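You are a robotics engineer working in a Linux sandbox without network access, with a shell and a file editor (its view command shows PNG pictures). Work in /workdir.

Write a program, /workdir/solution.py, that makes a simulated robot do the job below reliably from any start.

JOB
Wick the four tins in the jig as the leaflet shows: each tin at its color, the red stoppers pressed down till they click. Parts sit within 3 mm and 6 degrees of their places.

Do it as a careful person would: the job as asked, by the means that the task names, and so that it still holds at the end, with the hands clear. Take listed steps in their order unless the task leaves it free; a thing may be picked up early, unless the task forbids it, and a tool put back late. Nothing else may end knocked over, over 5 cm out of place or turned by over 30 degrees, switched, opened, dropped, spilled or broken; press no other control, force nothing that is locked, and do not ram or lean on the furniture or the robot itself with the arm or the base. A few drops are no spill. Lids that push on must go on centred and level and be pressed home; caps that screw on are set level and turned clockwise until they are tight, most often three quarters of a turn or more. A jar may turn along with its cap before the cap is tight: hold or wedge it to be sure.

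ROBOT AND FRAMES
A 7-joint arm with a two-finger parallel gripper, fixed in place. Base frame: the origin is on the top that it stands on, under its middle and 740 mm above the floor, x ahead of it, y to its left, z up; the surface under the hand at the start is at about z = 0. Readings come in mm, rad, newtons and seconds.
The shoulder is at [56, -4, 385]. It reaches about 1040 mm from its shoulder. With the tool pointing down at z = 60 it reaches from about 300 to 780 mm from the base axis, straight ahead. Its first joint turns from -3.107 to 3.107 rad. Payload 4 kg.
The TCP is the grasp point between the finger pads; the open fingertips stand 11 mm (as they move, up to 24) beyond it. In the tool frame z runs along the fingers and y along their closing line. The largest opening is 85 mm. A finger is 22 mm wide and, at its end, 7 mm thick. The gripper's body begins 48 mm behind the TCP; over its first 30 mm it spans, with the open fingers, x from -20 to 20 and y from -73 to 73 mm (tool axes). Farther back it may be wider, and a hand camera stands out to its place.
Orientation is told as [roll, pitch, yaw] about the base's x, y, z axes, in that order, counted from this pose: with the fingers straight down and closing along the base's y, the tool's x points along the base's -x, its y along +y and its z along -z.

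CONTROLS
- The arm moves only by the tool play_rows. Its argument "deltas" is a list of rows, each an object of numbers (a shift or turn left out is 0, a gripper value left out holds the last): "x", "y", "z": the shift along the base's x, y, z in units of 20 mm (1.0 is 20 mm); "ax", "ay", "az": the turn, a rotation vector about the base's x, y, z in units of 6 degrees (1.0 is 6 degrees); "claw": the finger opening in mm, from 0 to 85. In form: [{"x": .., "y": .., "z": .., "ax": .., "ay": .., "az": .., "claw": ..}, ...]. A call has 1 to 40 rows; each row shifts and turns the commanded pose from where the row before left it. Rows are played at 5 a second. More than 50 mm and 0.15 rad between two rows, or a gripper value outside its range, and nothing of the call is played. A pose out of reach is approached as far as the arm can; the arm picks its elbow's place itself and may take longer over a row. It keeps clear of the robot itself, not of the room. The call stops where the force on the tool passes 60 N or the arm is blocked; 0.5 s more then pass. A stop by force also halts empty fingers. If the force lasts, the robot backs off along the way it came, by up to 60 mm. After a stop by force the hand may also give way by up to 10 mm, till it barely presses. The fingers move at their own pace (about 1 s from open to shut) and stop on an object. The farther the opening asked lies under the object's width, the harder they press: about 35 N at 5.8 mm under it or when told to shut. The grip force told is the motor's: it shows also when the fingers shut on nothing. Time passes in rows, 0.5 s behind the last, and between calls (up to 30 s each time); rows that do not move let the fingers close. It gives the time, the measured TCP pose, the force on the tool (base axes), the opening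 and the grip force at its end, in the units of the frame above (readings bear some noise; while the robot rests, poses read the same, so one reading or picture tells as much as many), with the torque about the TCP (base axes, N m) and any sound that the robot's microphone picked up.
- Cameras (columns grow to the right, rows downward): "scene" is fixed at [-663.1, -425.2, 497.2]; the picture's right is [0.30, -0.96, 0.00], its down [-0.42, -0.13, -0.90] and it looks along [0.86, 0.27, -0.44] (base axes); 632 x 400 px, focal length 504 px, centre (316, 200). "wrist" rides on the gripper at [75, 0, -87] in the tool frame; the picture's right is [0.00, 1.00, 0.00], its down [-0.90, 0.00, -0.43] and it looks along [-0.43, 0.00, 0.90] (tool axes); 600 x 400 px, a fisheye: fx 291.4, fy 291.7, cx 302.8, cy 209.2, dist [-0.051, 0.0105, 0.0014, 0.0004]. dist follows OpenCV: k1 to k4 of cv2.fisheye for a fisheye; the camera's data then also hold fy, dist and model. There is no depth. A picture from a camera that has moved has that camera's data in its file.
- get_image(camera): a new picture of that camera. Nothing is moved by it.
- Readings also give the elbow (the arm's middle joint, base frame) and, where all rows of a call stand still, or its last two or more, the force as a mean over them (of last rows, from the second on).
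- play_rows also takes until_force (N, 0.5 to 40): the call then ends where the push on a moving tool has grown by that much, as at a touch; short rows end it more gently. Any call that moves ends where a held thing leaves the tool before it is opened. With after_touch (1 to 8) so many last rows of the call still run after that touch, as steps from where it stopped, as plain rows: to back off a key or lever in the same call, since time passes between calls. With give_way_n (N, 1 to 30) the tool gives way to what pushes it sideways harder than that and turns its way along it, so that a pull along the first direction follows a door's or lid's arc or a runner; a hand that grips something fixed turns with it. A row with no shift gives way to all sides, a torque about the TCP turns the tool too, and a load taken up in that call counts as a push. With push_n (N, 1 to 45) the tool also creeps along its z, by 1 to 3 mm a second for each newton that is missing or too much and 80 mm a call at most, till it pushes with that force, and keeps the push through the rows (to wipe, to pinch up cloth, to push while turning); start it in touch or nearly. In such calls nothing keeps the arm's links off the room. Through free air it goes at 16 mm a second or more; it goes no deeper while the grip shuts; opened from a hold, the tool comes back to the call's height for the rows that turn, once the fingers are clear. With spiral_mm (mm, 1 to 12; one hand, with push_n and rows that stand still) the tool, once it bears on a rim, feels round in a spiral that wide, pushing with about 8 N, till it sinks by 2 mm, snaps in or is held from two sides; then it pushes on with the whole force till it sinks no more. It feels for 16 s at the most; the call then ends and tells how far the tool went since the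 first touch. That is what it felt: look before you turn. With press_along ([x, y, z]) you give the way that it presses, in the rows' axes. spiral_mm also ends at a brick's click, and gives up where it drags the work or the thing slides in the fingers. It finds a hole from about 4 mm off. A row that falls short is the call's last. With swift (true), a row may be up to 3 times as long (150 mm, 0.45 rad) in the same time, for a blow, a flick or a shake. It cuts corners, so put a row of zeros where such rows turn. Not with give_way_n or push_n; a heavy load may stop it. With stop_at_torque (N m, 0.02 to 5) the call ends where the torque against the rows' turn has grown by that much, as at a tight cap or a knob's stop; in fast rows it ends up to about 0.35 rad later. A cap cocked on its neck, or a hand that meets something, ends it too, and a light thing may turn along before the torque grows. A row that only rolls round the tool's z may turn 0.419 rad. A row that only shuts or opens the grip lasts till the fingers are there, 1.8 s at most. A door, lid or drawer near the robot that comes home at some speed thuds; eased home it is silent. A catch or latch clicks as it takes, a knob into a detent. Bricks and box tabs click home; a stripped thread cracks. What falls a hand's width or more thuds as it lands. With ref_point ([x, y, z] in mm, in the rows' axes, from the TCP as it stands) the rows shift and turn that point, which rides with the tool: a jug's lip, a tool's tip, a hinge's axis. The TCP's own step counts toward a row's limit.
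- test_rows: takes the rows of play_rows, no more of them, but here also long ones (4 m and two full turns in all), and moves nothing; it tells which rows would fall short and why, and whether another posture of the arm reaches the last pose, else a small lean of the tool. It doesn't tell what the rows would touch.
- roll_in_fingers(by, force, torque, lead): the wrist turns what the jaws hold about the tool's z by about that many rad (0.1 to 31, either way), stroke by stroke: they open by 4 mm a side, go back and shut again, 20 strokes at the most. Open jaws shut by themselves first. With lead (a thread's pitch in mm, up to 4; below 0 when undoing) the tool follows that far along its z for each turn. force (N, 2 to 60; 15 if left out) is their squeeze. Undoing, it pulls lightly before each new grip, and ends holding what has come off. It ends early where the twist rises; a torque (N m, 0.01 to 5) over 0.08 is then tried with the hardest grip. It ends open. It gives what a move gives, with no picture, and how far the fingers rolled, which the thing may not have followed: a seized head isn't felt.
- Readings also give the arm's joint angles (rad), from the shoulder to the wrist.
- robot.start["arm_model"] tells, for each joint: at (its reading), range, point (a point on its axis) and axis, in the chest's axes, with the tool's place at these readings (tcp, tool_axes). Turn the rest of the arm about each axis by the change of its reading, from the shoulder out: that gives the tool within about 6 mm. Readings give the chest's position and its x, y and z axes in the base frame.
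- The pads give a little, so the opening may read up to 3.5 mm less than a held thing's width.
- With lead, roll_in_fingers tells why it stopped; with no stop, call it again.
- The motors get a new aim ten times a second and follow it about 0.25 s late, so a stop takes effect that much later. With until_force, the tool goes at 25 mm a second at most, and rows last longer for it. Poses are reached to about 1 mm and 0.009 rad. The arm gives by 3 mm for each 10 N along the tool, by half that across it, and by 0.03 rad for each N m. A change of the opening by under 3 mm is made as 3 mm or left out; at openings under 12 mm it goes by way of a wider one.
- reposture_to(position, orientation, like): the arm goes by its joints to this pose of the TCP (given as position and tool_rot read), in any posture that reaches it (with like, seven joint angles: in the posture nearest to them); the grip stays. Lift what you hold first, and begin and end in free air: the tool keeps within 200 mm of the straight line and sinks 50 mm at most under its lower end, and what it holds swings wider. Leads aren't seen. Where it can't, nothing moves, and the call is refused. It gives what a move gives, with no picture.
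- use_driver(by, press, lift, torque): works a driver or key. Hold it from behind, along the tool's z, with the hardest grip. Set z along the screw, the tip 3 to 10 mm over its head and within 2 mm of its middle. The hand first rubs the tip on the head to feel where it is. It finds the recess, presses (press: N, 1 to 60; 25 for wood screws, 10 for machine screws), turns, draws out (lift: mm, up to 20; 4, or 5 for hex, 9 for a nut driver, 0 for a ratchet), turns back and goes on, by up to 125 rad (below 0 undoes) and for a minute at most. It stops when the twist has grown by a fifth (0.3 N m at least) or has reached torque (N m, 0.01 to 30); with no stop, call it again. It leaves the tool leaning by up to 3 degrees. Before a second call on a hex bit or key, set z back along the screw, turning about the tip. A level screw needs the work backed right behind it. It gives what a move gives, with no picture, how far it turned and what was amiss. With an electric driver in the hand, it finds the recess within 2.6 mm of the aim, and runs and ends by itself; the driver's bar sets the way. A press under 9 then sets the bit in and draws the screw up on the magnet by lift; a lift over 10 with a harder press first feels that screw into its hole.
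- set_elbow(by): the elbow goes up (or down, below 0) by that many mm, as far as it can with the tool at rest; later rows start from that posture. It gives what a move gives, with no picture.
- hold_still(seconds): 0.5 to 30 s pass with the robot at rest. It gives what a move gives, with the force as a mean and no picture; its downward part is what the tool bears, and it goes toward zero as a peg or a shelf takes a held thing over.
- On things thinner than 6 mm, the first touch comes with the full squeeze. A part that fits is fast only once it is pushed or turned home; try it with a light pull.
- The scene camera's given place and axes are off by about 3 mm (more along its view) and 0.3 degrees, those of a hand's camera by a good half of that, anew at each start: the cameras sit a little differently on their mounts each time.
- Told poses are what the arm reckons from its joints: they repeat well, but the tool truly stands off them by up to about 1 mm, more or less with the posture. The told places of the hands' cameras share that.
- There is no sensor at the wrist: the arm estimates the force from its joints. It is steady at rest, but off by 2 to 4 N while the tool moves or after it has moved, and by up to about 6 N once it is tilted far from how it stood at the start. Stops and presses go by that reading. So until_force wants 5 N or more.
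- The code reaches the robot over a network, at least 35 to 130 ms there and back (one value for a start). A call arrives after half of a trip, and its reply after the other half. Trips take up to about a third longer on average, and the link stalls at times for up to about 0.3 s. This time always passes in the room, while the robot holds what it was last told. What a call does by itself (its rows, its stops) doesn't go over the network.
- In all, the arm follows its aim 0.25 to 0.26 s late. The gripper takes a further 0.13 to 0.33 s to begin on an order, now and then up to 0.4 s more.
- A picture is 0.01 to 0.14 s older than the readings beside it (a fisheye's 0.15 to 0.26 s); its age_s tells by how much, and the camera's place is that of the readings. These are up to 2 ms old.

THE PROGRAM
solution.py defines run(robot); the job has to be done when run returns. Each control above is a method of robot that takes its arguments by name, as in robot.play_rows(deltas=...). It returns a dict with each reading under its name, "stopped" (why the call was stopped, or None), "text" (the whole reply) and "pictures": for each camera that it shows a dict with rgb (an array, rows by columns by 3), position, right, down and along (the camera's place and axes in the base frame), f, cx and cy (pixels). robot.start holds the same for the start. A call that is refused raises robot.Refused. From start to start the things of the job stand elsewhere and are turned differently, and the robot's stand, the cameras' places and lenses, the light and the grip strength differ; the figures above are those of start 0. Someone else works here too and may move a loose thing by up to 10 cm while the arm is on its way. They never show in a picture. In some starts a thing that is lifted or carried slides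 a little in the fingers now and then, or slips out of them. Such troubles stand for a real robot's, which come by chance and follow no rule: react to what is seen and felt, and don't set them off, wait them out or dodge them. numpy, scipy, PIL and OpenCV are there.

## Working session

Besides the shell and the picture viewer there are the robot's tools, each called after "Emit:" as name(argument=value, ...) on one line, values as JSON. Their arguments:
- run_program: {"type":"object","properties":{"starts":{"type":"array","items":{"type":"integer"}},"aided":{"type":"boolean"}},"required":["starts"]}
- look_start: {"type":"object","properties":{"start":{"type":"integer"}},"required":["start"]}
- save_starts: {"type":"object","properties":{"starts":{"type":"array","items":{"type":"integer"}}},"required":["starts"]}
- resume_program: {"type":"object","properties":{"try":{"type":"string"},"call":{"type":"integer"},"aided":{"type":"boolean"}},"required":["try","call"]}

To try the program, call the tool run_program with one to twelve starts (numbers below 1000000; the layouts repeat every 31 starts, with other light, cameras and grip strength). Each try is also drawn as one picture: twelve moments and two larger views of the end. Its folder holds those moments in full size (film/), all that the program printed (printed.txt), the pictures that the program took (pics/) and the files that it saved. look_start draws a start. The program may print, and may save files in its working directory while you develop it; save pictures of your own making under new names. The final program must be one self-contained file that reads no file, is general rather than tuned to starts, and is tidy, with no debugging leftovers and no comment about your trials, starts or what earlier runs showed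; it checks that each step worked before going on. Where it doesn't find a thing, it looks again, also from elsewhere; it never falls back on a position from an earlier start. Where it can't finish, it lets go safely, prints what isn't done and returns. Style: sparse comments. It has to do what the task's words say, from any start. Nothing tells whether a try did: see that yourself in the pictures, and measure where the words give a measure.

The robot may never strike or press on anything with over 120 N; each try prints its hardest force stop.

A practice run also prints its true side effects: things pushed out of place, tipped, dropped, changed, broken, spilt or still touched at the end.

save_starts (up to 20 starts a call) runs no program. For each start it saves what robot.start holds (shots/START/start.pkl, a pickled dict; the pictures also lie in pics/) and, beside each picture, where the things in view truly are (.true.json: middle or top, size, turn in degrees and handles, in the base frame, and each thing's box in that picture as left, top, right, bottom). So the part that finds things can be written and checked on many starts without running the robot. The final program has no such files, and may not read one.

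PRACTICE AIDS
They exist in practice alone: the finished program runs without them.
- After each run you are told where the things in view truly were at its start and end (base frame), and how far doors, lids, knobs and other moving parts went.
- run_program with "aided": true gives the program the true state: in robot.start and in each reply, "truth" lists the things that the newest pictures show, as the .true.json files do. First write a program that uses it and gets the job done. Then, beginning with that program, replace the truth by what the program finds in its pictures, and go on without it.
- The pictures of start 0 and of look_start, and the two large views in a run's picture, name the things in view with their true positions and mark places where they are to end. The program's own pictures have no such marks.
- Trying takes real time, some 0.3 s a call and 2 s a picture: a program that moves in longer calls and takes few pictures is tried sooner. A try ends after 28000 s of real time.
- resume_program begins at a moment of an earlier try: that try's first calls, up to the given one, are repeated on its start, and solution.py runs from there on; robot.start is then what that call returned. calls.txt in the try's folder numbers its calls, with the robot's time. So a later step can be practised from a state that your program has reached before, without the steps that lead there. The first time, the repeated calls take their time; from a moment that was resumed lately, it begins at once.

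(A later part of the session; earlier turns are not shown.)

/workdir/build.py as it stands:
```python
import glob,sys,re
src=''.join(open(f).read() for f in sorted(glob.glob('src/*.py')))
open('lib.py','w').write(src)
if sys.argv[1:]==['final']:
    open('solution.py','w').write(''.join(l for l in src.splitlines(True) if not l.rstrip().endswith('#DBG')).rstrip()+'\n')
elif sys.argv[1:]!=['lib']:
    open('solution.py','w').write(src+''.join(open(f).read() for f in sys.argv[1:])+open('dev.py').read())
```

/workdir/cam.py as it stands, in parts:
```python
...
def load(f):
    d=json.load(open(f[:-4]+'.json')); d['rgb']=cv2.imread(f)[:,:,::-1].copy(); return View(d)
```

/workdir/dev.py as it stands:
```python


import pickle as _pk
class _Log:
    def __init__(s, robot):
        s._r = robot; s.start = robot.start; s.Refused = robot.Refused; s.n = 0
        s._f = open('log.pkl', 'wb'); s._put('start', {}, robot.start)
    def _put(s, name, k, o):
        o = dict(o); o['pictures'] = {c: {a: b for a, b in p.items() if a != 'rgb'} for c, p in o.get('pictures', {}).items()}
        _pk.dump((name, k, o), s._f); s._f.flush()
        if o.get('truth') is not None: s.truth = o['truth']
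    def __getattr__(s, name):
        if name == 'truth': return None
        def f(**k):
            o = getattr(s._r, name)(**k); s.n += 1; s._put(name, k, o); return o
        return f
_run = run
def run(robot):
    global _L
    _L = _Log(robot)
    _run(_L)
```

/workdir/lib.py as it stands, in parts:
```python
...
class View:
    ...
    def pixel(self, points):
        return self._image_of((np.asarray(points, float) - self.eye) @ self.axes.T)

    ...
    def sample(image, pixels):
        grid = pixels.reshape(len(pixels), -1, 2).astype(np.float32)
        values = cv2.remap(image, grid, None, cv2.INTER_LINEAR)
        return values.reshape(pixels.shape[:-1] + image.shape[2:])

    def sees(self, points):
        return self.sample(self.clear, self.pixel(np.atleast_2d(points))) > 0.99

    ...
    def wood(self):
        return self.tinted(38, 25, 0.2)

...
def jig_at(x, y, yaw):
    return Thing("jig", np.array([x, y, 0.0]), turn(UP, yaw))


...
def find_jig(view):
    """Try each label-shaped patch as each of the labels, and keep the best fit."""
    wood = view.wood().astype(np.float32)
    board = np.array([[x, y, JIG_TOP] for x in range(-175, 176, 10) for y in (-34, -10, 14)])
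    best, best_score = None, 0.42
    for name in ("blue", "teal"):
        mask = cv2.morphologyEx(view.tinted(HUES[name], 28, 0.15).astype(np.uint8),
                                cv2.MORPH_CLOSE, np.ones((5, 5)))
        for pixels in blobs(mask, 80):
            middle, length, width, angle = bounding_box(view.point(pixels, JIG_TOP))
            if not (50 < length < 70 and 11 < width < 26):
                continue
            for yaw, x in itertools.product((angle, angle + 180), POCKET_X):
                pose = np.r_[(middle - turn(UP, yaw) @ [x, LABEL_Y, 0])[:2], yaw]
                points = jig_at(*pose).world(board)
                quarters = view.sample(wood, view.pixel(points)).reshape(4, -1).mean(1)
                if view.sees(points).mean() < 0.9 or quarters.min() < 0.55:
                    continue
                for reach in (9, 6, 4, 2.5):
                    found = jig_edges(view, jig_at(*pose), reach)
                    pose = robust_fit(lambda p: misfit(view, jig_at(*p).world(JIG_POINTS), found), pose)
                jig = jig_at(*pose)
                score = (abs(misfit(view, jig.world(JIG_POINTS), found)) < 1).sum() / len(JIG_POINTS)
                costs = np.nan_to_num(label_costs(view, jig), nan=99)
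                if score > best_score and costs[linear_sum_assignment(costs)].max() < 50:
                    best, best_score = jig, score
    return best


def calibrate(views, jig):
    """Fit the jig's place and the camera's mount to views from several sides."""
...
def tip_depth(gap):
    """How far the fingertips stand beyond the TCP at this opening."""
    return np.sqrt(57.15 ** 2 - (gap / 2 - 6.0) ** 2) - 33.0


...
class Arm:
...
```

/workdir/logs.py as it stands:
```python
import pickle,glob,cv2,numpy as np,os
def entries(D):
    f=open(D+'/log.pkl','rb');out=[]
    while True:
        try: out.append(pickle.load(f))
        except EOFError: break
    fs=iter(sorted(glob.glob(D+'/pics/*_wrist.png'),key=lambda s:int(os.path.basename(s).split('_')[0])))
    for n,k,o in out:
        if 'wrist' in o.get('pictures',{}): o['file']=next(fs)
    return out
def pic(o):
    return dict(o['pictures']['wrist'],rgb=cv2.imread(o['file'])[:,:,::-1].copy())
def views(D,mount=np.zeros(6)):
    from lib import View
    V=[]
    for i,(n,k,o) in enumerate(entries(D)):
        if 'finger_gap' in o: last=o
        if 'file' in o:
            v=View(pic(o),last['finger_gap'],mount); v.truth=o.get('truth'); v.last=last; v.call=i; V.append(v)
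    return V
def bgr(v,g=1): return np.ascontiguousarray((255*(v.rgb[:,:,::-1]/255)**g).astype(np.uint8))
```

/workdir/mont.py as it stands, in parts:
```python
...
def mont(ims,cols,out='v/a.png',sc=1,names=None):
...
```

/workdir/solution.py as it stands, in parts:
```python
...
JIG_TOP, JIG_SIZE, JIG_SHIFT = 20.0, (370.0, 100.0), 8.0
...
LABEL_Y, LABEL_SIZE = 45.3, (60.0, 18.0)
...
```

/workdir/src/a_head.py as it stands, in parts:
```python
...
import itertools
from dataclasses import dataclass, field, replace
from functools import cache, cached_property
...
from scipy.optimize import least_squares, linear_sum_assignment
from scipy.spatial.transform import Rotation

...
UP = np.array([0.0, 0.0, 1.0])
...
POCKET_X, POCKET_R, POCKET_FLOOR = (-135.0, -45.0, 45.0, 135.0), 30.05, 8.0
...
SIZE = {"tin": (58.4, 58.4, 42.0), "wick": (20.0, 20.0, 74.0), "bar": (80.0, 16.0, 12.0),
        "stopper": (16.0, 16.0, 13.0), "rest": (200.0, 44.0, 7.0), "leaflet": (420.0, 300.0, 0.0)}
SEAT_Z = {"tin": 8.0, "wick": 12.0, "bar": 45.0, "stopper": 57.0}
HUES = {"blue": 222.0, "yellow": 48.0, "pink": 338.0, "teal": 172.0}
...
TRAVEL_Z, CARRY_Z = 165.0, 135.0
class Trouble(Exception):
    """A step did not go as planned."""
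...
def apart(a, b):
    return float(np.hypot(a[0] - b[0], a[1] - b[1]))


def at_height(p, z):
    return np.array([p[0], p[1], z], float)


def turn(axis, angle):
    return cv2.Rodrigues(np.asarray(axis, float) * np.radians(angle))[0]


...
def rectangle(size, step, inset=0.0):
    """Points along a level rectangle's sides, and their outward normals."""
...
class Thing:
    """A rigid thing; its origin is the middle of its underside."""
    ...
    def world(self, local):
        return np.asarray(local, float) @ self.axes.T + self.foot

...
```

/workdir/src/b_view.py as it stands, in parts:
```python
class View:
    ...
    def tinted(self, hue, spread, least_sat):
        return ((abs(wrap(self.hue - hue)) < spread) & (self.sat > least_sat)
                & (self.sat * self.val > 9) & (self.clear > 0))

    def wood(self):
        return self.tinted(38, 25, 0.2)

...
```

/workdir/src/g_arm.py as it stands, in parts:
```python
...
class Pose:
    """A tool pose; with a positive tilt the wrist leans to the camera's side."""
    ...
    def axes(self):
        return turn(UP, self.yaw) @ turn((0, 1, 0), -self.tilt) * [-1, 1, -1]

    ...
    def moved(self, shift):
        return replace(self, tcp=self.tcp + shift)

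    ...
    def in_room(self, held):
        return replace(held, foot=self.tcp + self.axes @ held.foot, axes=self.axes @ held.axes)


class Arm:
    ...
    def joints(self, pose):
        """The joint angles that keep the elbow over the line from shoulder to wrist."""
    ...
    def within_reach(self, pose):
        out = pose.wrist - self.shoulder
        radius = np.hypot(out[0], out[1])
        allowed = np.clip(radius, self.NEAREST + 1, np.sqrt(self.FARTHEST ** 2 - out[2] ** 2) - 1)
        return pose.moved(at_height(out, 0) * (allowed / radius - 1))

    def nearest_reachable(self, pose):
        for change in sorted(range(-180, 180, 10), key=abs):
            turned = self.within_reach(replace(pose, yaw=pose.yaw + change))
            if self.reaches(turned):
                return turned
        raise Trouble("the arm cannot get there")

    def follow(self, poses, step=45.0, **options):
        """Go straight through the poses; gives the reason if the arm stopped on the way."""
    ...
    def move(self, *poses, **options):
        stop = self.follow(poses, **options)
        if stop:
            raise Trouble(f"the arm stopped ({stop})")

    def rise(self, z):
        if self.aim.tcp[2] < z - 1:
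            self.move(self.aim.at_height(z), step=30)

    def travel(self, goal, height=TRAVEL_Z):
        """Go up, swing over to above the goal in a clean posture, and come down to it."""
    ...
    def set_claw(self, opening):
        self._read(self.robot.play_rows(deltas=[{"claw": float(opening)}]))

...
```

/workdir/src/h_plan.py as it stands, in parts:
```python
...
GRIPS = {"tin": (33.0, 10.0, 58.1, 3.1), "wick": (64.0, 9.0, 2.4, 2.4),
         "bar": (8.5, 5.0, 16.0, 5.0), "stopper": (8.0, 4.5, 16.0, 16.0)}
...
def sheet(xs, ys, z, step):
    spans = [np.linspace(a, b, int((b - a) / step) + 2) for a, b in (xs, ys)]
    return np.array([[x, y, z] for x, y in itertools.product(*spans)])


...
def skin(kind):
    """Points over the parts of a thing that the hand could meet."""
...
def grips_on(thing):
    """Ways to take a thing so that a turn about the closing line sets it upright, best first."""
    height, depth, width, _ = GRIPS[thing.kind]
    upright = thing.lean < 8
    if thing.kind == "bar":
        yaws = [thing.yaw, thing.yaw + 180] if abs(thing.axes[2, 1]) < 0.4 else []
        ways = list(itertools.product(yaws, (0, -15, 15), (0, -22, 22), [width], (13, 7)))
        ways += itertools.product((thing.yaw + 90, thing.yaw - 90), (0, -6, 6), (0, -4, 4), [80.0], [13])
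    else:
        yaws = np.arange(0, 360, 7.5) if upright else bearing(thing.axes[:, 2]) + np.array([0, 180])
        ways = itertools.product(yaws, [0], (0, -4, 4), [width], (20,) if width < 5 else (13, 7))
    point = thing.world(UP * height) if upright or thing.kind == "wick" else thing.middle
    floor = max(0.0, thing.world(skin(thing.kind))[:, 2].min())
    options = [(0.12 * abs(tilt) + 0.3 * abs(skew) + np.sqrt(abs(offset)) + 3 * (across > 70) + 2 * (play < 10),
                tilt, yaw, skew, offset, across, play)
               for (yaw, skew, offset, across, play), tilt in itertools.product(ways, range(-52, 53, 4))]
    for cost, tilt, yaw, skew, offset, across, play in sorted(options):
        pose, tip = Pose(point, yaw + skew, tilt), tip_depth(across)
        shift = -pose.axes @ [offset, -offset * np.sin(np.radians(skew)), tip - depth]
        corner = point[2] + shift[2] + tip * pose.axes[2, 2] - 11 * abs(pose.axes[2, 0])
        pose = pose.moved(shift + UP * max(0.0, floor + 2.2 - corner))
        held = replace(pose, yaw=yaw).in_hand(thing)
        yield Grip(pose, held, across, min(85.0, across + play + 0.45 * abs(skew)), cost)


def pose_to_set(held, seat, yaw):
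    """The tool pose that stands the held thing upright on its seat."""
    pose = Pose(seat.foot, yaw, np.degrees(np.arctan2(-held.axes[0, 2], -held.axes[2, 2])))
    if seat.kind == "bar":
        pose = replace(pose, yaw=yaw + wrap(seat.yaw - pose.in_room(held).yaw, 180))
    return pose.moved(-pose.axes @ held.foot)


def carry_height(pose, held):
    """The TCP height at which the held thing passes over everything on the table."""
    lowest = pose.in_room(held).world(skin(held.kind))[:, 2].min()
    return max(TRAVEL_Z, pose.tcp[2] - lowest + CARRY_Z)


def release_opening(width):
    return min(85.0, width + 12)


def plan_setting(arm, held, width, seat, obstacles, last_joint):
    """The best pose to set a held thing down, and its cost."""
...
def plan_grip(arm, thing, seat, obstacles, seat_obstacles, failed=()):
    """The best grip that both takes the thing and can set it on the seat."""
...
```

```bash
cd /workdir && python3 - <<'E'
p='src/h_plan.py'; s=open(p).read()
s=s.replace('''        pose, tip = Pose(point, yaw + skew, tilt), tip_depth(across)
        shift = -pose.axes @ [offset, -offset * np.sin(np.radians(skew)), tip - depth]
''','''        pose, tip = Pose(point + turn(UP, yaw)[:, 0] * offset, yaw + skew, tilt), tip_depth(across)
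        shift = pose.axes[:, 2] * (depth - tip)
''')
open(p,'w').write(s)
p='src/b_view.py'; s=open(p).read()
s=s.replace("return self.tinted(38, 25, 0.2)","return self.tinted(36, 25, 0.1)")
open(p,'w').write(s)
E
cat > src/i_bench.py <<'E'
# Where the hand looks from, in the jig's frame: x, y, height, heading and tilt.
STATIONS = ((0, 20, 240, -70, 5), (-280, 0, 240, -60, 5), (-110, -100, 175, 0, 0), (-300, -110, 230, 70, 5),
            (-210, 50, 220, 90, 10), (0, -90, 190, 90, 0), (250, 60, 230, 90, 5), (300, -110, 230, 110, 0),
            (100, -100, 175, 180, 0), (280, 20, 240, -110, 5))


class Bench:
    """What stands where on the table."""

    def __init__(self, arm):
        self.arm = arm
        self.jig = None
        self.colours = []
        self.fixed = [Thing("stand", np.zeros(3))]
        self.loose = []
        self.stacks = [{} for _ in POCKET_X]

    def things(self):
        return self.fixed + self.loose + [thing for stack in self.stacks for thing in stack.values()]

    def obstacles(self, *ignored):
        return np.vstack([thing.world(skin(thing.kind)) for thing in self.things() if thing not in ignored])

    def seat(self, kind, pocket):
        return Thing(kind, self.jig.world([POCKET_X[pocket], 0, SEAT_Z[kind]]), turn(UP, self.jig.yaw + 90),
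                     self.colours[pocket] if kind == "tin" else "")

    def free_spot(self, thing):
        """A clear place on the table, in easy reach and not far from the thing."""
        spots = self.jig.world(sheet((-380, 380), (-170, 180), 0, 15))
        room = cKDTree(self.obstacles(thing)[:, :2]).query(spots[:, :2])[0]
        radius = np.linalg.norm((spots - self.arm.shoulder)[:, :2], axis=1)
        merit = (np.minimum(room, 85) - np.maximum(abs(radius - 470) - 150, 0)
                 - 0.02 * np.linalg.norm(spots - thing.foot, axis=1))
        return Thing("spot", spots[merit.argmax()])

    def look_from(self, pose):
        self.arm.travel(self.arm.nearest_reachable(pose))
        return self.arm.look()

    def look_round(self):
        """Two views, from either side of where the hand is."""
        middle, views = self.arm.aim, []
        for side in (-45, 45):
            self.arm.move(self.arm.within_reach(middle.moved(side * middle.axes[:, 1])))
            views.append(self.arm.look())
        return views

    def search_jig(self):
        self.jig = find_jig(self.arm.look())
        for radius, side in itertools.product((330, 450), (35, 0, -40, 70, -80)):
            if self.jig:
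                return
            place = at_height(self.arm.shoulder + turn(UP, side)[:, 0] * radius, 300)
            self.jig = find_jig(self.look_from(Pose(place, side + 25, -8)))
        if not self.jig:
            raise Trouble("the jig was not found")

    def tour(self):
        self.arm.rise(TRAVEL_Z)
        self.arm.set_claw(85)
        poses = [self.arm.nearest_reachable(Pose(self.jig.world([x, y, z]), self.jig.yaw + heading, tilt))
                 for x, y, z, heading, tilt in STATIONS]
        poses.sort(key=lambda pose: self.arm.joints(pose)[6], reverse=bool(self.arm.last_joint > 0))
        views = []
        for pose in poses:
            with suppress(Trouble):
                views.append(self.look_from(pose))
        return views


E
sed -i 's/^from dataclasses import/from contextlib import suppress\nfrom dataclasses import/; s/^from scipy.spatial.transform/from scipy.spatial import cKDTree\nfrom scipy.spatial.transform/' src/a_head.py
cat > t_aid.py <<'E'
def T_things():
    out=[]
    for t in _L.truth:
        k=t['name'].split()[-1]
        if k in GRIPS:
            th=Thing(k,np.array([*t['centre'][:2],t['centre'][2]-np.ceil(SIZE[k][2]/2)]),turn(UP,t['yaw']),t['name'].split()[0] if k=='tin' else ''); th.t=t; out.append(th)
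    return out
def T_near(th):
    c=[t for t in T_things() if t.kind==th.kind and t.colour==th.colour]
    return min(c,key=lambda t:np.linalg.norm(t.foot-th.foot)) if c else None
def tag(*a): _L._put('tag',{'tag':a},{})
def run(robot):
    arm=Arm(robot); B=Bench(arm); seen={}
    look=arm.look
    def look2():
        v=look()
        for t in T_things(): seen[tuple(t.foot)]=t
        return v
    arm.look=look2
    B.search_jig(); tag('tour'); V=B.tour()
    B.jig,arm.mount,e=calibrate(V,B.jig); jig=B.jig; tag('cal',jig.foot,jig.yaw,arm.mount)
    print('jig',jig.foot.round(1),round(jig.yaw,2),len(V),round(e,2))
    B.colours=list(HUES); B.loose=list(seen.values())
    B.fixed+=[jig,Thing('rest',jig.world([15,-115,0]),jig.axes),Thing('leaflet',jig.world([0,-207-75,130]),jig.axes@turn((1,0,0),-60))]
    def fit(kind,k):
        seat=B.seat(kind,k)
        def plan(th): return plan_grip(arm,th,seat,B.obstacles(th),B.obstacles(th,*B.stacks[k].values()))
        opts=[(g,t) for t in B.loose if t.kind==kind and t.colour==seat.colour and t.t['tilt']<8 and (g:=plan(t))]
        if not opts: raise Trouble('no plan')
        g,th=min(opts,key=lambda o:o[0].cost)
        for n in range(4):
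            hover=g.pose.at_height(125); arm.travel(hover); arm.set_claw(85); tag('pre',kind,k); B.look_round()
            t2=T_near(th)
            if apart(t2.foot,th.foot)<2:
                arm.set_claw(g.opening); arm.move(hover)
                s=arm.follow([g.pose],step=5,until_force=12)
                if s: print(kind,k,'descent',s,arm.tcp.round())
                tag('at',kind,k); arm.look(); t2=T_near(th)
                if apart(t2.foot,th.foot)<2: break
                print('late',end=' ')
            print('moved',kind,k,th.foot,t2.foot); B.loose.remove(th); B.loose.append(t2); th=t2; g=plan(th)
            if g is None: raise Trouble('no plan')
        arm.set_claw(g.width-GRIPS[kind][3]); gap0=arm.gap; held=g.held; B.loose.remove(th)
        def chk(w):
            tag(w,kind,k); arm.look(); ex=arm.aim.in_room(held); t2=T_near(ex); d=(t2.middle-ex.middle)@arm.aim.axes
            if abs(d).max()>1.8 or t2.t['tilt']>1 or abs(arm.gap-gap0)>.6: print(w,kind,k,'slid',d.round(1),t2.t['tilt'],gap0,arm.gap,arm.sounds[-1:])
            return t2,d
        try:
            chk('shut')
            pose,_=plan_setting(arm,held,g.width,seat,B.obstacles(*B.stacks[k].values()),arm.last_joint)
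            H=carry_height(pose,held); arm.rise(H); chk('lift')
            up={'tin':22,'wick':48,'bar':52,'stopper':40}[kind]
            arm.travel(pose.moved(UP*up),H); t2,d=chk('over')
            if abs(d).max()>25: raise Trouble('lost')
        except Trouble as e:
            tag('lost',kind,k); arm.set_claw(85); arm.look(); print('LOST at',arm.tcp.round(),arm.sounds[-2:]); seen.clear(); tag('tour'); B.tour()
            B.loose=[t for t in seen.values() if not any(t.kind in s and apart(s[t.kind].foot,t.foot)<8 for s in B.stacks)]
            print([(t.t['centre'],t.t['tilt']) for t in B.loose if t.kind==kind]); raise
        if abs(d).max()>1.8: held=replace(held,foot=held.foot+d); pose=pose_to_set(held,seat,pose.yaw); arm.move(pose.moved(UP*up))
        n=len(arm.sounds)
        s=arm.follow([pose.moved(-UP*5)],step=2.5,until_force=6); dz=arm.tcp[2]-pose.tcp[2]
        if abs(dz)>1.2 or not s: print(kind,k,'set dz',round(dz,1),'tilt',round(pose.tilt),s and s[:20],arm.force)
        if kind=='stopper':
            w='a'
            if len(arm.sounds)==n: arm.follow([pose.moved(-UP*8)],step=1,until_force=14); w='b'
            if len(arm.sounds)==n:
                arm.set_claw(28); top=Pose(seat.foot+UP*13,pose.yaw,pose.tilt); top=top.moved(-top.axes@[11*np.clip(pose.tilt/8,-1,1),0,tip_depth(7)])
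                arm.move(top.moved(UP*4)); arm.set_claw(7); w='c'; arm.follow([top.moved(-UP*18)],step=1.5,until_force=40)
            print(w,arm.sounds[n:],round(arm.force[2]),round(arm.tcp[2]-pose.tcp[2],1),end='; ')
        tag('set',kind,k); arm.look()
        arm.set_claw(release_opening(g.width)); arm.rise(130); arm.set_claw(85); tag('post',kind,k); B.look_round()
        t2=T_near(seat); B.stacks[k][kind]=seat
        if np.linalg.norm(t2.foot-seat.foot)>2 or t2.t['tilt']>1: print('BAD',kind,k,(t2.foot-seat.foot).round(1),t2.t['tilt'])
    for kind in GRIPS:
        for k in range(4):
            if len(B.stacks[k])<list(GRIPS).index(kind): continue
            for n in range(2):
                try: fit(kind,k); break
                except Trouble as e: print(kind,k,e)
    arm.rise(250)
E
python3 build.py t_aid.py; python3 x_plan.py | grep -c NONE
```

```text
0
```

Emit:
run_program(starts=[1,5,22], aided=true)

```text
start 1: the program ran to its end; ended at 772 s after 641 calls; force stops 0; side effects: none; picture: runs/009_start1/film.png
truly, at the start (base frame, mm): teal tin middle [398.0, 446.0, 21.0], turned 160.0 degrees; waxed wick middle [379.0, 359.0, 37.0], turned 36.0 degrees; wick bar middle [138.0, -124.0, 6.0], turned -115.0 degrees; pink tin middle [123.0, 512.0, 21.0], turned -5.0 degrees; waxed wick middle [355.0, 225.0, 37.0], turned -169.0 degrees; wick bar middle [336.0, -121.0, 6.0], turned 101.0 degrees; yellow tin middle [265.0, 545.0, 21.0], turned -128.0 degrees; waxed wick middle [454.0, 138.0, 37.0], turned -10.0 degrees; wick bar middle [457.0, -176.0, 6.0], turned 55.0 degrees; blue tin middle [194.0, 374.0, 21.0], turned 94.0 degrees; waxed wick middle [398.0, 150.0, 41.0], turned -90.0 degrees; wick bar middle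 [146.0, 37.0, 6.0], turned -95.0 degrees; red wick stopper middle [371.0, 59.0, 7.0], turned 162.0 degrees; red wick stopper middle [324.0, 6.0, 7.0], turned -156.0 degrees; red wick stopper middle [369.0, -49.0, 7.0], turned -31.0 degrees; red wick stopper middle [413.0, -41.0, 7.0], turned -122.0 degrees
truly, at the end (base frame, mm): teal tin middle [283.0, 346.0, 29.0], turned 162.0 degrees; waxed wick middle [283.0, 345.0, 49.0], turned 54.0 degrees; wick bar middle [283.0, 255.0, 51.0], turned 1.0 degrees; pink tin middle [283.0, 255.0, 29.0], turned -42.0 degrees; waxed wick middle [283.0, 75.0, 49.0], turned 166.0 degrees; wick bar middle [283.0, 165.0, 51.0], turned -180.0 degrees; yellow tin middle [283.0, 165.0, 29.0], turned -166.0 degrees; waxed wick middle [284.0, 255.0, 49.0], turned 13.0 degrees; wick bar middle [283.0, 74.0, 51.0], turned 0.0 degrees; blue tin middle [283.0, 75.0, 29.0], turned 65.0 degrees; waxed wick middle [283.0, 164.0, 49.0], turned -83.0 degrees; wick bar middle [283.0, 345.0, 51.0], turned 6.0 degrees; red wick stopper middle [283.0, 255.0, 64.0], turned -156.0 degrees; red wick stopper middle [283.0, 345.0, 64.0], turned -98.0 degrees; red wick stopper middle [283.0, 75.0, 64.0], turned -7.0 degrees; red wick stopper middle [283.0, 164.0, 64.0], turned -81.0 degrees
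truly, parts that move: light switch rocker turns from -7 (shut) to 7 (open) degrees: 7 at the start, 7 to 7 on the way, 7 at the end
jig [282.8 209.9   0. ] 90.07 10 0.26
tin 0 set dz -1.3 tilt 4 stopped in row 11: t [-0.2  1.5  0.7]
over tin 3 slid [ 1.1 -0.2  1. ] 0 58.4 57.6 []
over bar 0 slid [-0.1 -0.1 -3. ] 0 16.0 16.0 []
lift bar 3 slid [-0.7  2.   0.4] 0 80.8 80.8 []
c ['snap'] 5 10.2; b ['snap'] 3 -0.9; c ['snap'] 4 9.3; b ['snap'] 3 -0.7;

start 5: the program ran to its end; ended at 890 s after 695 calls; force stops 0; side effects: none; picture: runs/009_start5/film.png
truly, at the start (base frame, mm): teal tin middle [310.0, 464.0, 21.0], turned 27.0 degrees; waxed wick middle [348.0, 300.0, 41.0], turned -90.0 degrees; wick bar middle [243.0, -68.0, 6.0], turned -143.0 degrees; pink tin middle [150.0, 594.0, 21.0], turned 13.0 degrees; waxed wick middle [398.0, 296.0, 37.0], turned -114.0 degrees; wick bar middle [298.0, 108.0, 6.0], turned 89.0 degrees; yellow tin middle [434.0, 548.0, 21.0], turned 33.0 degrees; waxed wick middle [297.0, 182.0, 37.0], turned 96.0 degrees; wick bar middle [265.0, -183.0, 6.0], turned 98.0 degrees; blue tin middle [81.0, 387.0, 21.0], turned -49.0 degrees; waxed wick middle [348.0, 150.0, 41.0], turned -90.0 degrees; wick bar middle [323.0, -86.0, 6.0], turned 89.0 degrees; red wick stopper middle [310.0, 40.0, 7.0], turned -133.0 degrees; red wick stopper middle [402.0, 85.0, 7.0], turned -46.0 degrees; red wick stopper middle [410.0, 150.0, 7.0], turned -132.0 degrees; red wick stopper middle [404.0, -54.0, 7.0], turned 180.0 degrees
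truly, at the end (base frame, mm): teal tin middle [234.0, 345.0, 29.0], turned 26.0 degrees; waxed wick middle [232.0, 167.0, 49.0], turned -75.0 degrees; wick bar middle [232.0, 255.0, 51.0], turned 180.0 degrees; pink tin middle [233.0, 255.0, 29.0], turned -10.0 degrees; waxed wick middle [234.0, 343.0, 50.0], turned -77.0 degrees; wick bar middle [234.0, 342.0, 51.0], turned -175.0 degrees; yellow tin middle [232.0, 165.0, 29.0], turned 26.0 degrees; waxed wick middle [233.0, 75.0, 49.0], turned 89.0 degrees; wick bar middle [232.0, 76.0, 51.0], turned 178.0 degrees; blue tin middle [233.0, 74.0, 29.0], turned -139.0 degrees; waxed wick middle [233.0, 255.0, 49.0], turned -58.0 degrees; wick bar middle [233.0, 168.0, 51.0], turned -178.0 degrees; red wick stopper middle [233.0, 76.0, 64.0], turned -110.0 degrees; red wick stopper middle [233.0, 255.0, 64.0], turned -19.0 degrees; red wick stopper middle [234.0, 342.0, 64.0], turned -72.0 degrees; red wick stopper middle [233.0, 168.0, 64.0], turned -125.0 degrees
jig [232.4 209.3   0. ] 89.98 10 0.26
LOST at [398. 296. 213.] []
[([399.0, 297.0, 37.0], 0)]
wick 3 the arm stopped (stopped in row 5: the held thing left the tool; the commanded pose is now the measured one)
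over bar 0 slid [ 0.  -0.7  2. ] 0 16.0 16.0 []
bar 2 set dz 1.9 tilt 24 stopped in row 23: t [-0.2 -0.8  0.5]
bar 3 set dz 1.3 tilt 0 stopped in row 23: t [-0.5 -0.9  1.5]
over stopper 0 slid [-0.1  0.1  2.1] 0 13.7 13.7 []
c ['snap'] 3 8.5; c ['snap'] 6 9.8; BAD stopper 1 [0.6 3.7 0. ] 2
b ['snap'] 1 -0.6; c ['snap'] 2 9.4; BAD stopper 3 [ 1.5 -2.3  0. ] 5

start 22: the program crashed; ended at 68 s after 32 calls; force stops 0; side effects: none; picture: runs/009_start22/film.png
truly, at the start (base frame, mm): teal tin middle [365.0, 407.0, 21.0], turned 162.0 degrees; waxed wick middle [398.0, 300.0, 41.0], turned -90.0 degrees; wick bar middle [336.0, 226.0, 6.0], turned 91.0 degrees; pink tin middle [261.0, 566.0, 21.0], turned -73.0 degrees; waxed wick middle [398.0, 250.0, 41.0], turned -90.0 degrees; wick bar middle [503.0, -82.0, 6.0], turned -62.0 degrees; yellow tin middle [450.0, 538.0, 21.0], turned -63.0 degrees; waxed wick middle [454.0, 215.0, 37.0], turned 127.0 degrees; wick bar middle [137.0, -155.0, 6.0], turned -129.0 degrees; blue tin middle [236.0, 463.0, 21.0], turned -87.0 degrees; waxed wick middle [446.0, 147.0, 37.0], turned 61.0 degrees; wick bar middle [366.0, -182.0, 6.0], turned 172.0 degrees; red wick stopper middle [375.0, 76.0, 7.0], turned 118.0 degrees; red wick stopper middle [390.0, 8.0, 7.0], turned -156.0 degrees; red wick stopper middle [438.0, 63.0, 7.0], turned -67.0 degrees; red wick stopper middle [379.0, -34.0, 7.0], turned -146.0 degrees
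truly, at the end (base frame, mm): teal tin middle [365.0, 407.0, 21.0], turned 162.0 degrees; waxed wick middle [398.0, 300.0, 41.0], turned -90.0 degrees; wick bar middle [336.0, 226.0, 6.0], turned 91.0 degrees; pink tin middle [261.0, 566.0, 21.0], turned -73.0 degrees; waxed wick middle [398.0, 250.0, 41.0], turned -90.0 degrees; wick bar middle [503.0, -82.0, 6.0], turned -62.0 degrees; yellow tin middle [450.0, 538.0, 21.0], turned -63.0 degrees; waxed wick middle [454.0, 215.0, 37.0], turned 127.0 degrees; wick bar middle [137.0, -155.0, 6.0], turned -129.0 degrees; blue tin middle [236.0, 463.0, 21.0], turned -87.0 degrees; waxed wick middle [446.0, 147.0, 37.0], turned 61.0 degrees; wick bar middle [366.0, -182.0, 6.0], turned 172.0 degrees; red wick stopper middle [375.0, 76.0, 7.0], turned 118.0 degrees; red wick stopper middle [390.0, 8.0, 7.0], turned -156.0 degrees; red wick stopper middle [438.0, 63.0, 7.0], turned -67.0 degrees; red wick stopper middle [379.0, -34.0, 7.0], turned -146.0 degrees
Traceback (most recent call last):
  File "solution.py", line 791, in run
    _run(_L)
    ~~~~^^^^
  File "solution.py", line 710, in run
    B.search_jig(); tag('tour'); V=B.tour()
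    ~~~~~~~~~~~~^^
  File "solution.py", line 676, in search_jig
    raise Trouble("the jig was not found")
<run_path>.Trouble: the jig was not found
```

View /workdir/runs/009_start5/film.png

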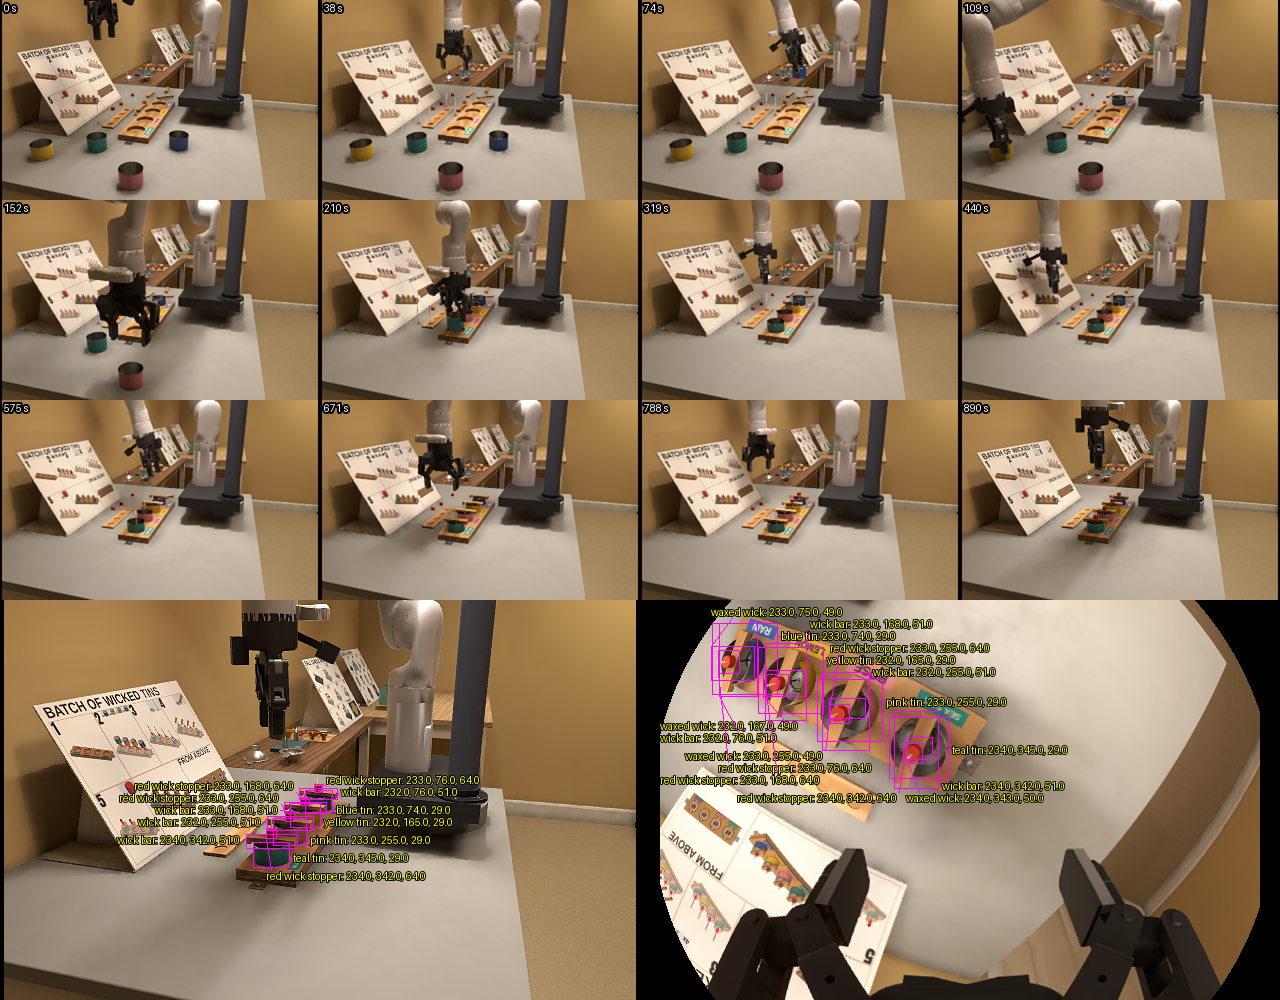

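```bash
cd /workdir
cat > x1.py <<'E'
from logs import *; from mont import mont; from lib import *
V=views('runs/009_start22')
mont([bgr(v) for v in V[2:5]]+[np.dstack([v.tinted(222,28,.15),v.tinted(172,28,.15),v.wood()]).astype(np.uint8)*255 for v in V[2:5]],3)
E
python3 x1.py
```

```text
(no output)
```

View /workdir/v/a.png

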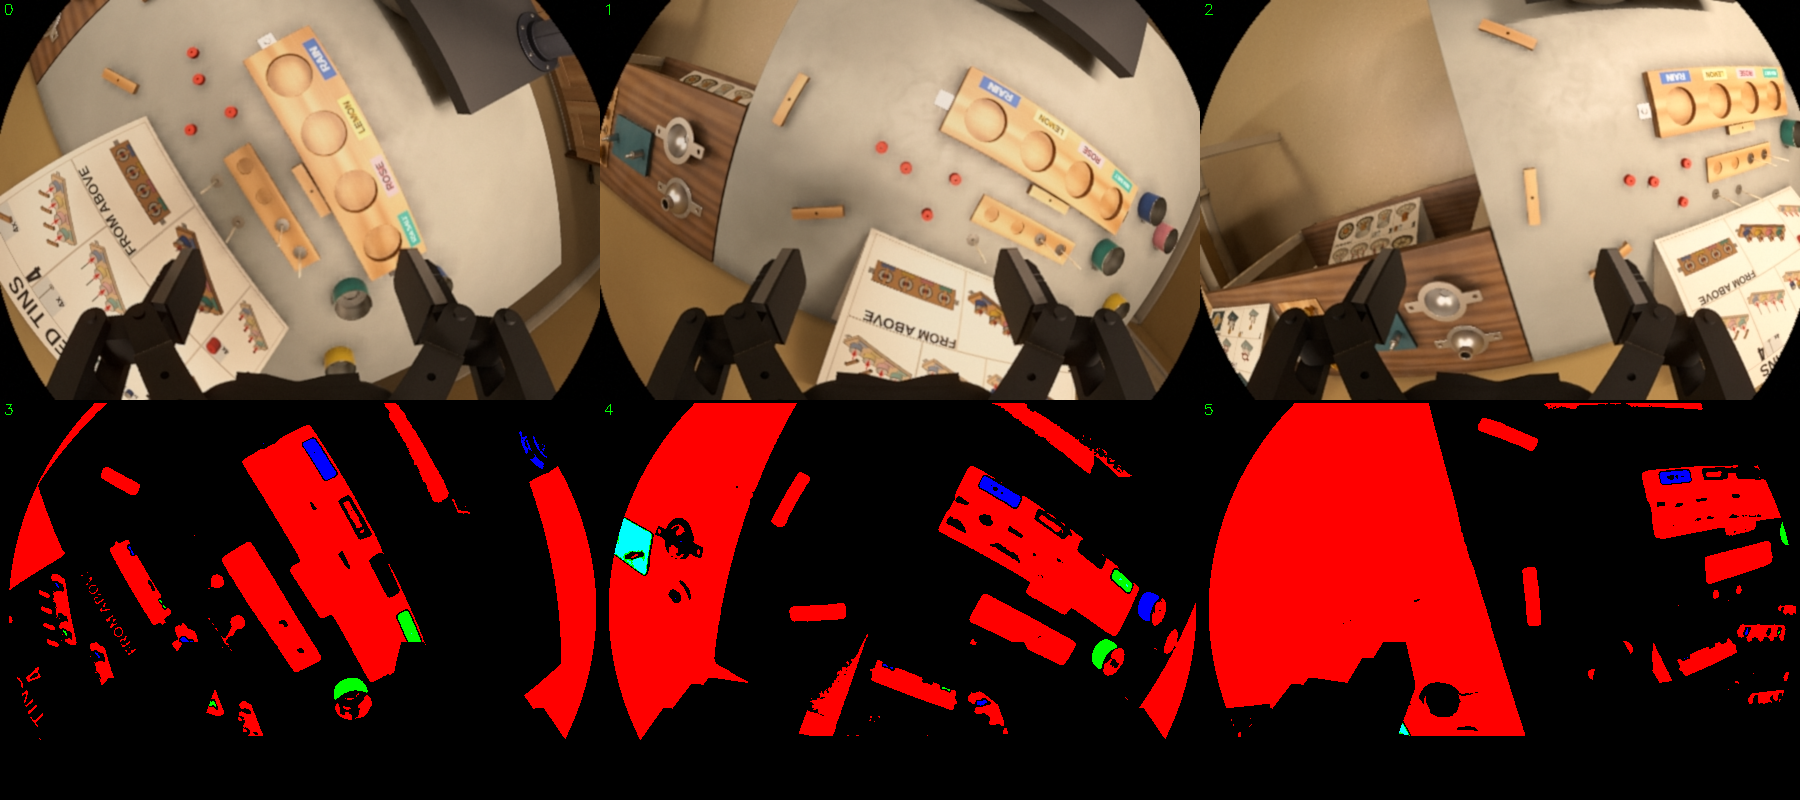

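```bash
cd /workdir && cat > x1.py <<'E'
from logs import *; from mont import mont; from lib import *
import pickle
C=pickle.load(open('cal007.pkl','rb'))
border = rectangle((LABEL_SIZE[0] - 5, LABEL_SIZE[1] - 4), 2)[0]
for s,(jig,m) in C.items():
  V=views('runs/007_start%d'%s,m)[-11:]
  for v in V[:2]:
    o=[]
    for x in POCKET_X:
        p=jig.world(border+[x,LABEL_Y,JIG_TOP]); ok=v.sees(p)
        if ok.mean()>.5:
            c=np.median(v.sample(v.balanced,v.pixel(p[ok])),0); h=cv2.cvtColor(c[None,None],cv2.COLOR_RGB2HSV)[0,0]; o.append('%3d %.2f %3d'%tuple(h))
        else: o.append(' '*12)
    print(s,' | '.join(o))
V=views('runs/009_start22')
v=V[2]; px=v.rgb[(v.clear>0)&(v.sat<.1)]
for lo in range(60,250,20):
    q=px[(px[:,1]>lo)&(px[:,1]<=lo+20)]
    if len(q): print(lo,len(q),np.median(q/q[:,1:2],0).round(3))
E
python3 x1.py
```

```text
1 226 0.45 197 |  55 0.45 240 | 330 0.15 242 | 179 0.43 192
1              |  52 0.53 237 | 337 0.26 239 | 182 0.46 190
3 225 0.49 218 |  64 0.33 242 | 317 0.14 236 | 180 0.45 184
3 225 0.47 206 |  67 0.46 251 | 303 0.10 242 | 184 0.47 211
5 225 0.48 226 |  76 0.25 253 | 336 0.02 253 | 182 0.45 238
5              |  68 0.43 250 | 304 0.08 243 | 183 0.45 225
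6 226 0.45 194 |  64 0.34 213 | 318 0.16 205 | 179 0.40 158
6              |  63 0.37 211 | 301 0.14 203 | 184 0.45 171
9 224 0.50 195 |  55 0.42 243 | 328 0.18 241 | 180 0.47 177
9              |  47 0.67 202 | 335 0.26 215 | 183 0.50 173
13 225 0.49 195 |  56 0.43 226 | 326 0.20 225 | 180 0.46 167
13              |  59 0.44 221 | 312 0.18 212 | 185 0.49 169
17 225 0.48 222 |  77 0.22 242 | 289 0.09 234 | 180 0.45 191
17 225 0.48 209 |  75 0.27 243 | 287 0.07 238 | 184 0.46 214
22 226 0.46 181 |  60 0.38 224 | 286 0.10 229 | 179 0.43 198
22              |  52 0.52 214 | 329 0.22 214 | 182 0.46 177
28 224 0.54 185 |  60 0.42 231 | 329 0.21 229 | 177 0.49 160
28 224 0.57 153 |  52 0.56 211 | 335 0.26 203 | 179 0.49 133
60 5374 [1.164 1.    0.871]
80 3157 [1.163 1.    0.868]
100 3690 [1.15  1.    0.806]
120 8907 [1.138 1.    0.826]
140 24438 [1.13  1.    0.836]
160 23913 [1.127 1.    0.841]
180 39491 [1.12  1.    0.842]
200 4423 [1.109 1.    0.851]
220 2 [1.086 1.    0.9  ]
```

```bash
cd /workdir && python3 - <<'E'
p='src/c_jig.py'; s=open(p).read()
s=s.replace("if score > best_score and costs[linear_sum_assignment(costs)].max() < 50:","if score > best_score and (costs[linear_sum_assignment(costs)] < 45).sum() >= 3:")
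open(p,'w').write(s)
E
cat > x_trace.py <<'E'
import sys; from logs import *
D,kind,k=sys.argv[1],sys.argv[2],int(sys.argv[3]); on=False
E=entries('runs/'+D)
from lib import *
for n,a,o in E:
    if n=='tag' and a['tag'][0]=='cal': jig=jig_at(*a['tag'][1][:2],a['tag'][2]); c=jig.world([POCKET_X[k],0,0]); print(c.round(1))
for n,a,o in E:
    if n=='tag':
        t=a['tag']; on=len(t)==3 and t[1:]==(kind,k) and t[0] in sys.argv[4:]
        if on: print(t)
    elif on:
        if n=='get_image': print('   ',[(t['name'][-4:],[int(x) for x in t['centre']],int(t['yaw']),t['tilt']) for t in o['truth'] if apart(t['centre'],c)<15])
        else: print(n[:4],len(a.get('deltas',[])),a.get('until_force',''),a.get('deltas',[{}])[0].get('claw',''),o['time_s'],o['position'],np.degrees(o['tool_rot']).round(1),o['contact_force'],o['finger_gap'],o.get('heard',''),(o['stopped'] or '')[:150])
E
python3 build.py lib; python3 x_trace.py 009_start5 stopper 3 over set post;  python3 x_trace.py 009_start1 stopper 3 over set
```

```text
[232.5 344.3   0. ]
('over', 'stopper', 3)
hold 0   863.6 [233.1, 344.8, 124.9] [ 0.   0.3 30.3] [0.6, -0.4, 1.9] 13.7  
    [(' tin', [233, 344, 29], 26, 0), ('wick', [233, 344, 49], -79, 1), (' bar', [233, 345, 51], 180, 0), ('pper', [234, 345, 104], -73, 0)]
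play 19 6  868.3 [233.2, 344.4, 85.0] [ 0.   0.3 30.3] [0.7, -0.6, 2.3] 15.6  stopped in row 19: the force on the tool changed by as much as was asked; the commanded pose now lies on the row's line, as far along as the tool got
play 9 14  870.8 [232.9, 345.7, 85.0] [ 0.2 -0.2 29.9] [0.2, -0.2, 4.0] 15.6  stopped in row 9: the force on the tool changed by as much as was asked; the commanded pose now lies on the row's line, as far along as the tool got
play 1  28.0 872.0 [232.3, 344.3, 83.8] [ 0.2 -0.2 29.9] [0.9, 0.7, 1.6] 28.5  
play 1   872.9 [232.2, 342.5, 97.3] [-0.1  0.1 29.9] [-0.3, -0.8, -0.9] 28.5  
play 1  7.0 874.3 [232.4, 342.6, 97.5] [ 0.   0.1 29.9] [-0.1, -0.5, -0.7] 6.6  
play 15 40  878.0 [234.4, 346.5, 94.0] [ 0.4 -0.5 29.8] [-0.9, -2.2, 2.4] 6.6 snap stopped in row 15: the force on the tool changed by as much as was asked; the commanded pose now lies on the row's line, as far along as the tool got
('set', 'stopper', 3)
hold 0   879.1 [234.1, 346.2, 94.0] [ 0.4 -0.5 29.8] [-1.2, -1.9, 1.7] 6.6  
    [(' tin', [233, 345, 29], 26, 0), ('wick', [234, 346, 49], -79, 0), (' bar', [234, 347, 51], 180, 0), ('pper', [234, 346, 63], -75, 1)]
play 1  28.0 880.9 [234.0, 346.1, 93.0] [ 0.4 -0.5 29.8] [-1.4, -1.6, 0.8] 27.7  
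play 2   881.9 [233.8, 346.0, 129.9] [ 0.  -0.5 29.9] [0.5, -0.1, -2.0] 27.7  
play 1  85.0 883.7 [233.9, 345.9, 129.4] [ 0.  -0.5 29.8] [0.8, -0.2, -1.9] 85.0  
('post', 'stopper', 3)
play 2   884.7 [256.5, 307.2, 129.9] [ 0.1 -0.5 29.9] [-1.2, 0.8, -1.6] 85.0  
hold 0   885.9 [256.4, 307.5, 129.5] [ 0.  -0.5 29.8] [-1.3, 0.8, -1.7] 85.0  
    [(' tin', [234, 345, 29], 26, 0), ('wick', [234, 343, 50], -77, 5), (' bar', [234, 342, 51], -175, 0), ('pper', [234, 342, 64], -72, 5)]
play 3   887.2 [212.4, 385.5, 129.6] [-0.2 -0.5 29.8] [1.2, -0.5, -2.0] 85.0  
hold 0   888.3 [211.8, 385.1, 129.3] [ 0.  -0.5 29.8] [1.9, -0.4, -1.4] 85.0  
    [(' tin', [234, 345, 29], 26, 0), ('wick', [234, 343, 50], -77, 5), (' bar', [234, 342, 51], -175, 0), ('pper', [234, 342, 64], -72, 5)]
play 5   890.1 [211.9, 385.2, 250.0] [ 0.1 -0.5 29.8] [0.9, 0.4, -0.9] 85.0  
[282.6 344.9   0. ]
('over', 'stopper', 3)
hold 0   754.2 [282.8, 344.1, 124.5] [  0.   -0.1 -29.6] [-0.5, 0.6, 0.7] 13.2  
    [(' tin', [283, 346, 29], 162, 0), ('wick', [283, 344, 49], 54, 1), (' bar', [284, 344, 51], 6, 0), ('pper', [282, 345, 104], -97, 0)]
play 19 6  758.8 [282.9, 345.0, 85.1] [  0.   -0.1 -29.6] [0.3, 0.9, 3.4] 14.8  stopped in row 19: the force on the tool changed by as much as was asked; the commanded pose now lies on the row's line, as far along as the tool got
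play 9 14  761.4 [283.6, 344.5, 83.9] [  0.3   0.4 -30.2] [0.7, 0.2, 2.9] 14.8 snap stopped in row 9: the force on the tool changed by as much as was asked; the commanded pose now lies on the row's line, as far along as the tool got
('set', 'stopper', 3)
hold 0   762.5 [283.4, 344.4, 84.0] [  0.3   0.4 -30.1] [0.6, 0.0, 2.7] 14.8  
    [(' tin', [283, 346, 29], 162, 0), ('wick', [283, 345, 49], 54, 0), (' bar', [283, 345, 51], 6, 0), ('pper', [283, 345, 64], -98, 0)]
play 1  28.0 763.8 [283.1, 344.0, 83.6] [  0.3   0.4 -30.2] [0.9, -0.4, 1.4] 28.0  
play 2   764.7 [282.7, 344.6, 130.3] [  0.    0.4 -30.1] [-0.8, 0.1, -0.3] 28.0  
play 1  85.0 766.3 [282.9, 344.5, 130.0] [ -0.1   0.4 -30.1] [-0.6, 0.1, 0.0] 85.2  
```

```bash
cd /workdir
grep -n -E "^[0-9]+ (868|870|872|874|878)\." runs/009_start5/calls.txt
cat > t_press.py <<'E'
def run(robot):
    arm=Arm(robot)
    c=np.array([232.5,344.3,70])
    def rep(t):
        o=robot.hold_still(seconds=.5); g=robot.get_image(camera='wrist')
        print(t,o['position'],o['contact_force'],arm.sounds,[(t['name'][-4:],[int(x) for x in t['centre']],t['tilt']) for t in g['truth'] if apart(t['centre'],c)<15][1:])
    top=Pose(np.array([233,345,70+24.1]),arm.aim.yaw)
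    arm.move(top.moved(UP*3)); rep('start')
    for d in (3,6,10,14,17):
        s=arm.follow([top.moved(-UP*d)],step=2); rep('%d %s'%(d,s and s[:60]))
        if s: break
    arm.move(top.moved(UP*4),step=3); rep('up')
    arm.set_claw(30); rep('open')
E
python3 build.py t_press.py
```

```text
678:678 868.3 s play_rows
679:679 870.8 s play_rows
680:680 872.0 s play_rows
681:681 872.9 s play_rows
682:682 874.3 s play_rows
683:683 878.0 s play_rows
```

Emit:
resume_program(try="009_start5", call=682, aided=true)

```text
start 5: the program ran to its end; ended at 895 s after 24 calls; force stops 0; side effects: none; picture: runs/010_start5/film.png
truly, at the start (base frame, mm): teal tin middle [310.0, 464.0, 21.0], turned 27.0 degrees; waxed wick middle [348.0, 300.0, 41.0], turned -90.0 degrees; wick bar middle [243.0, -68.0, 6.0], turned -143.0 degrees; pink tin middle [150.0, 594.0, 21.0], turned 13.0 degrees; waxed wick middle [398.0, 296.0, 37.0], turned -114.0 degrees; wick bar middle [298.0, 108.0, 6.0], turned 89.0 degrees; yellow tin middle [434.0, 548.0, 21.0], turned 33.0 degrees; waxed wick middle [297.0, 182.0, 37.0], turned 96.0 degrees; wick bar middle [265.0, -183.0, 6.0], turned 98.0 degrees; blue tin middle [81.0, 387.0, 21.0], turned -49.0 degrees; waxed wick middle [348.0, 150.0, 41.0], turned -90.0 degrees; wick bar middle [323.0, -86.0, 6.0], turned 89.0 degrees; red wick stopper middle [310.0, 40.0, 7.0], turned -133.0 degrees; red wick stopper middle [402.0, 85.0, 7.0], turned -46.0 degrees; red wick stopper middle [410.0, 150.0, 7.0], turned -132.0 degrees; red wick stopper middle [404.0, -54.0, 7.0], turned 180.0 degrees
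truly, at the end (base frame, mm): teal tin middle [232.0, 345.0, 29.0], turned 26.0 degrees; waxed wick middle [232.0, 167.0, 49.0], turned -75.0 degrees; wick bar middle [232.0, 255.0, 51.0], turned 180.0 degrees; pink tin middle [233.0, 255.0, 29.0], turned -10.0 degrees; waxed wick middle [233.0, 346.0, 49.0], turned -78.0 degrees; wick bar middle [233.0, 347.0, 51.0], turned 179.0 degrees; yellow tin middle [232.0, 165.0, 29.0], turned 26.0 degrees; waxed wick middle [233.0, 75.0, 49.0], turned 89.0 degrees; wick bar middle [232.0, 76.0, 51.0], turned 178.0 degrees; blue tin middle [233.0, 74.0, 29.0], turned -139.0 degrees; waxed wick middle [233.0, 255.0, 49.0], turned -58.0 degrees; wick bar middle [233.0, 168.0, 51.0], turned -178.0 degrees; red wick stopper middle [233.0, 76.0, 64.0], turned -110.0 degrees; red wick stopper middle [233.0, 255.0, 64.0], turned -19.0 degrees; red wick stopper middle [233.0, 346.0, 64.0], turned -74.0 degrees; red wick stopper middle [233.0, 168.0, 64.0], turned -125.0 degrees
start [233.3, 345.4, 96.5] [-1.5, -1.0, 0.6] [] [('wick', [233, 345, 49], 0), (' bar', [233, 345, 51], 0), ('pper', [233, 346, 65], 0)]
3 None [233.6, 346.8, 94.7] [0.8, -1.9, 9.1] [] [('wick', [233, 346, 48], 1), (' bar', [233, 346, 51], 0), ('pper', [234, 347, 64], 0)]
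6 None [234.2, 347.7, 94.6] [1.0, -2.6, 15.3] [] [('wick', [234, 347, 48], 1), (' bar', [233, 347, 51], 0), ('pper', [234, 348, 64], 1)]
10 None [234.7, 348.4, 93.7] [1.4, -3.2, 20.4] ['snap'] [('wick', [235, 348, 48], 2), (' bar', [234, 348, 51], 0), ('pper', [235, 349, 63], 1)]
14 None [234.9, 348.8, 93.6] [2.1, -4.6, 27.2] ['snap'] [('wick', [235, 349, 48], 3), (' bar', [234, 348, 50], 1), ('pper', [235, 349, 63], 1)]
17 None [235.3, 348.9, 93.5] [0.7, -5.3, 36.9] ['snap'] [('wick', [235, 349, 48], 3), (' bar', [234, 348, 50], 1), ('pper', [235, 349, 63], 1)]
up [233.3, 345.4, 97.5] [1.6, -0.8, -1.2] ['snap'] [('wick', [233, 346, 49], 0), (' bar', [233, 347, 51], 0), ('pper', [233, 346, 64], 0)]
open [233.3, 345.4, 97.4] [1.6, -0.7, -1.2] ['snap'] [('wick', [233, 346, 49], 0), (' bar', [233, 347, 51], 0), ('pper', [233, 346, 64], 0)]
```

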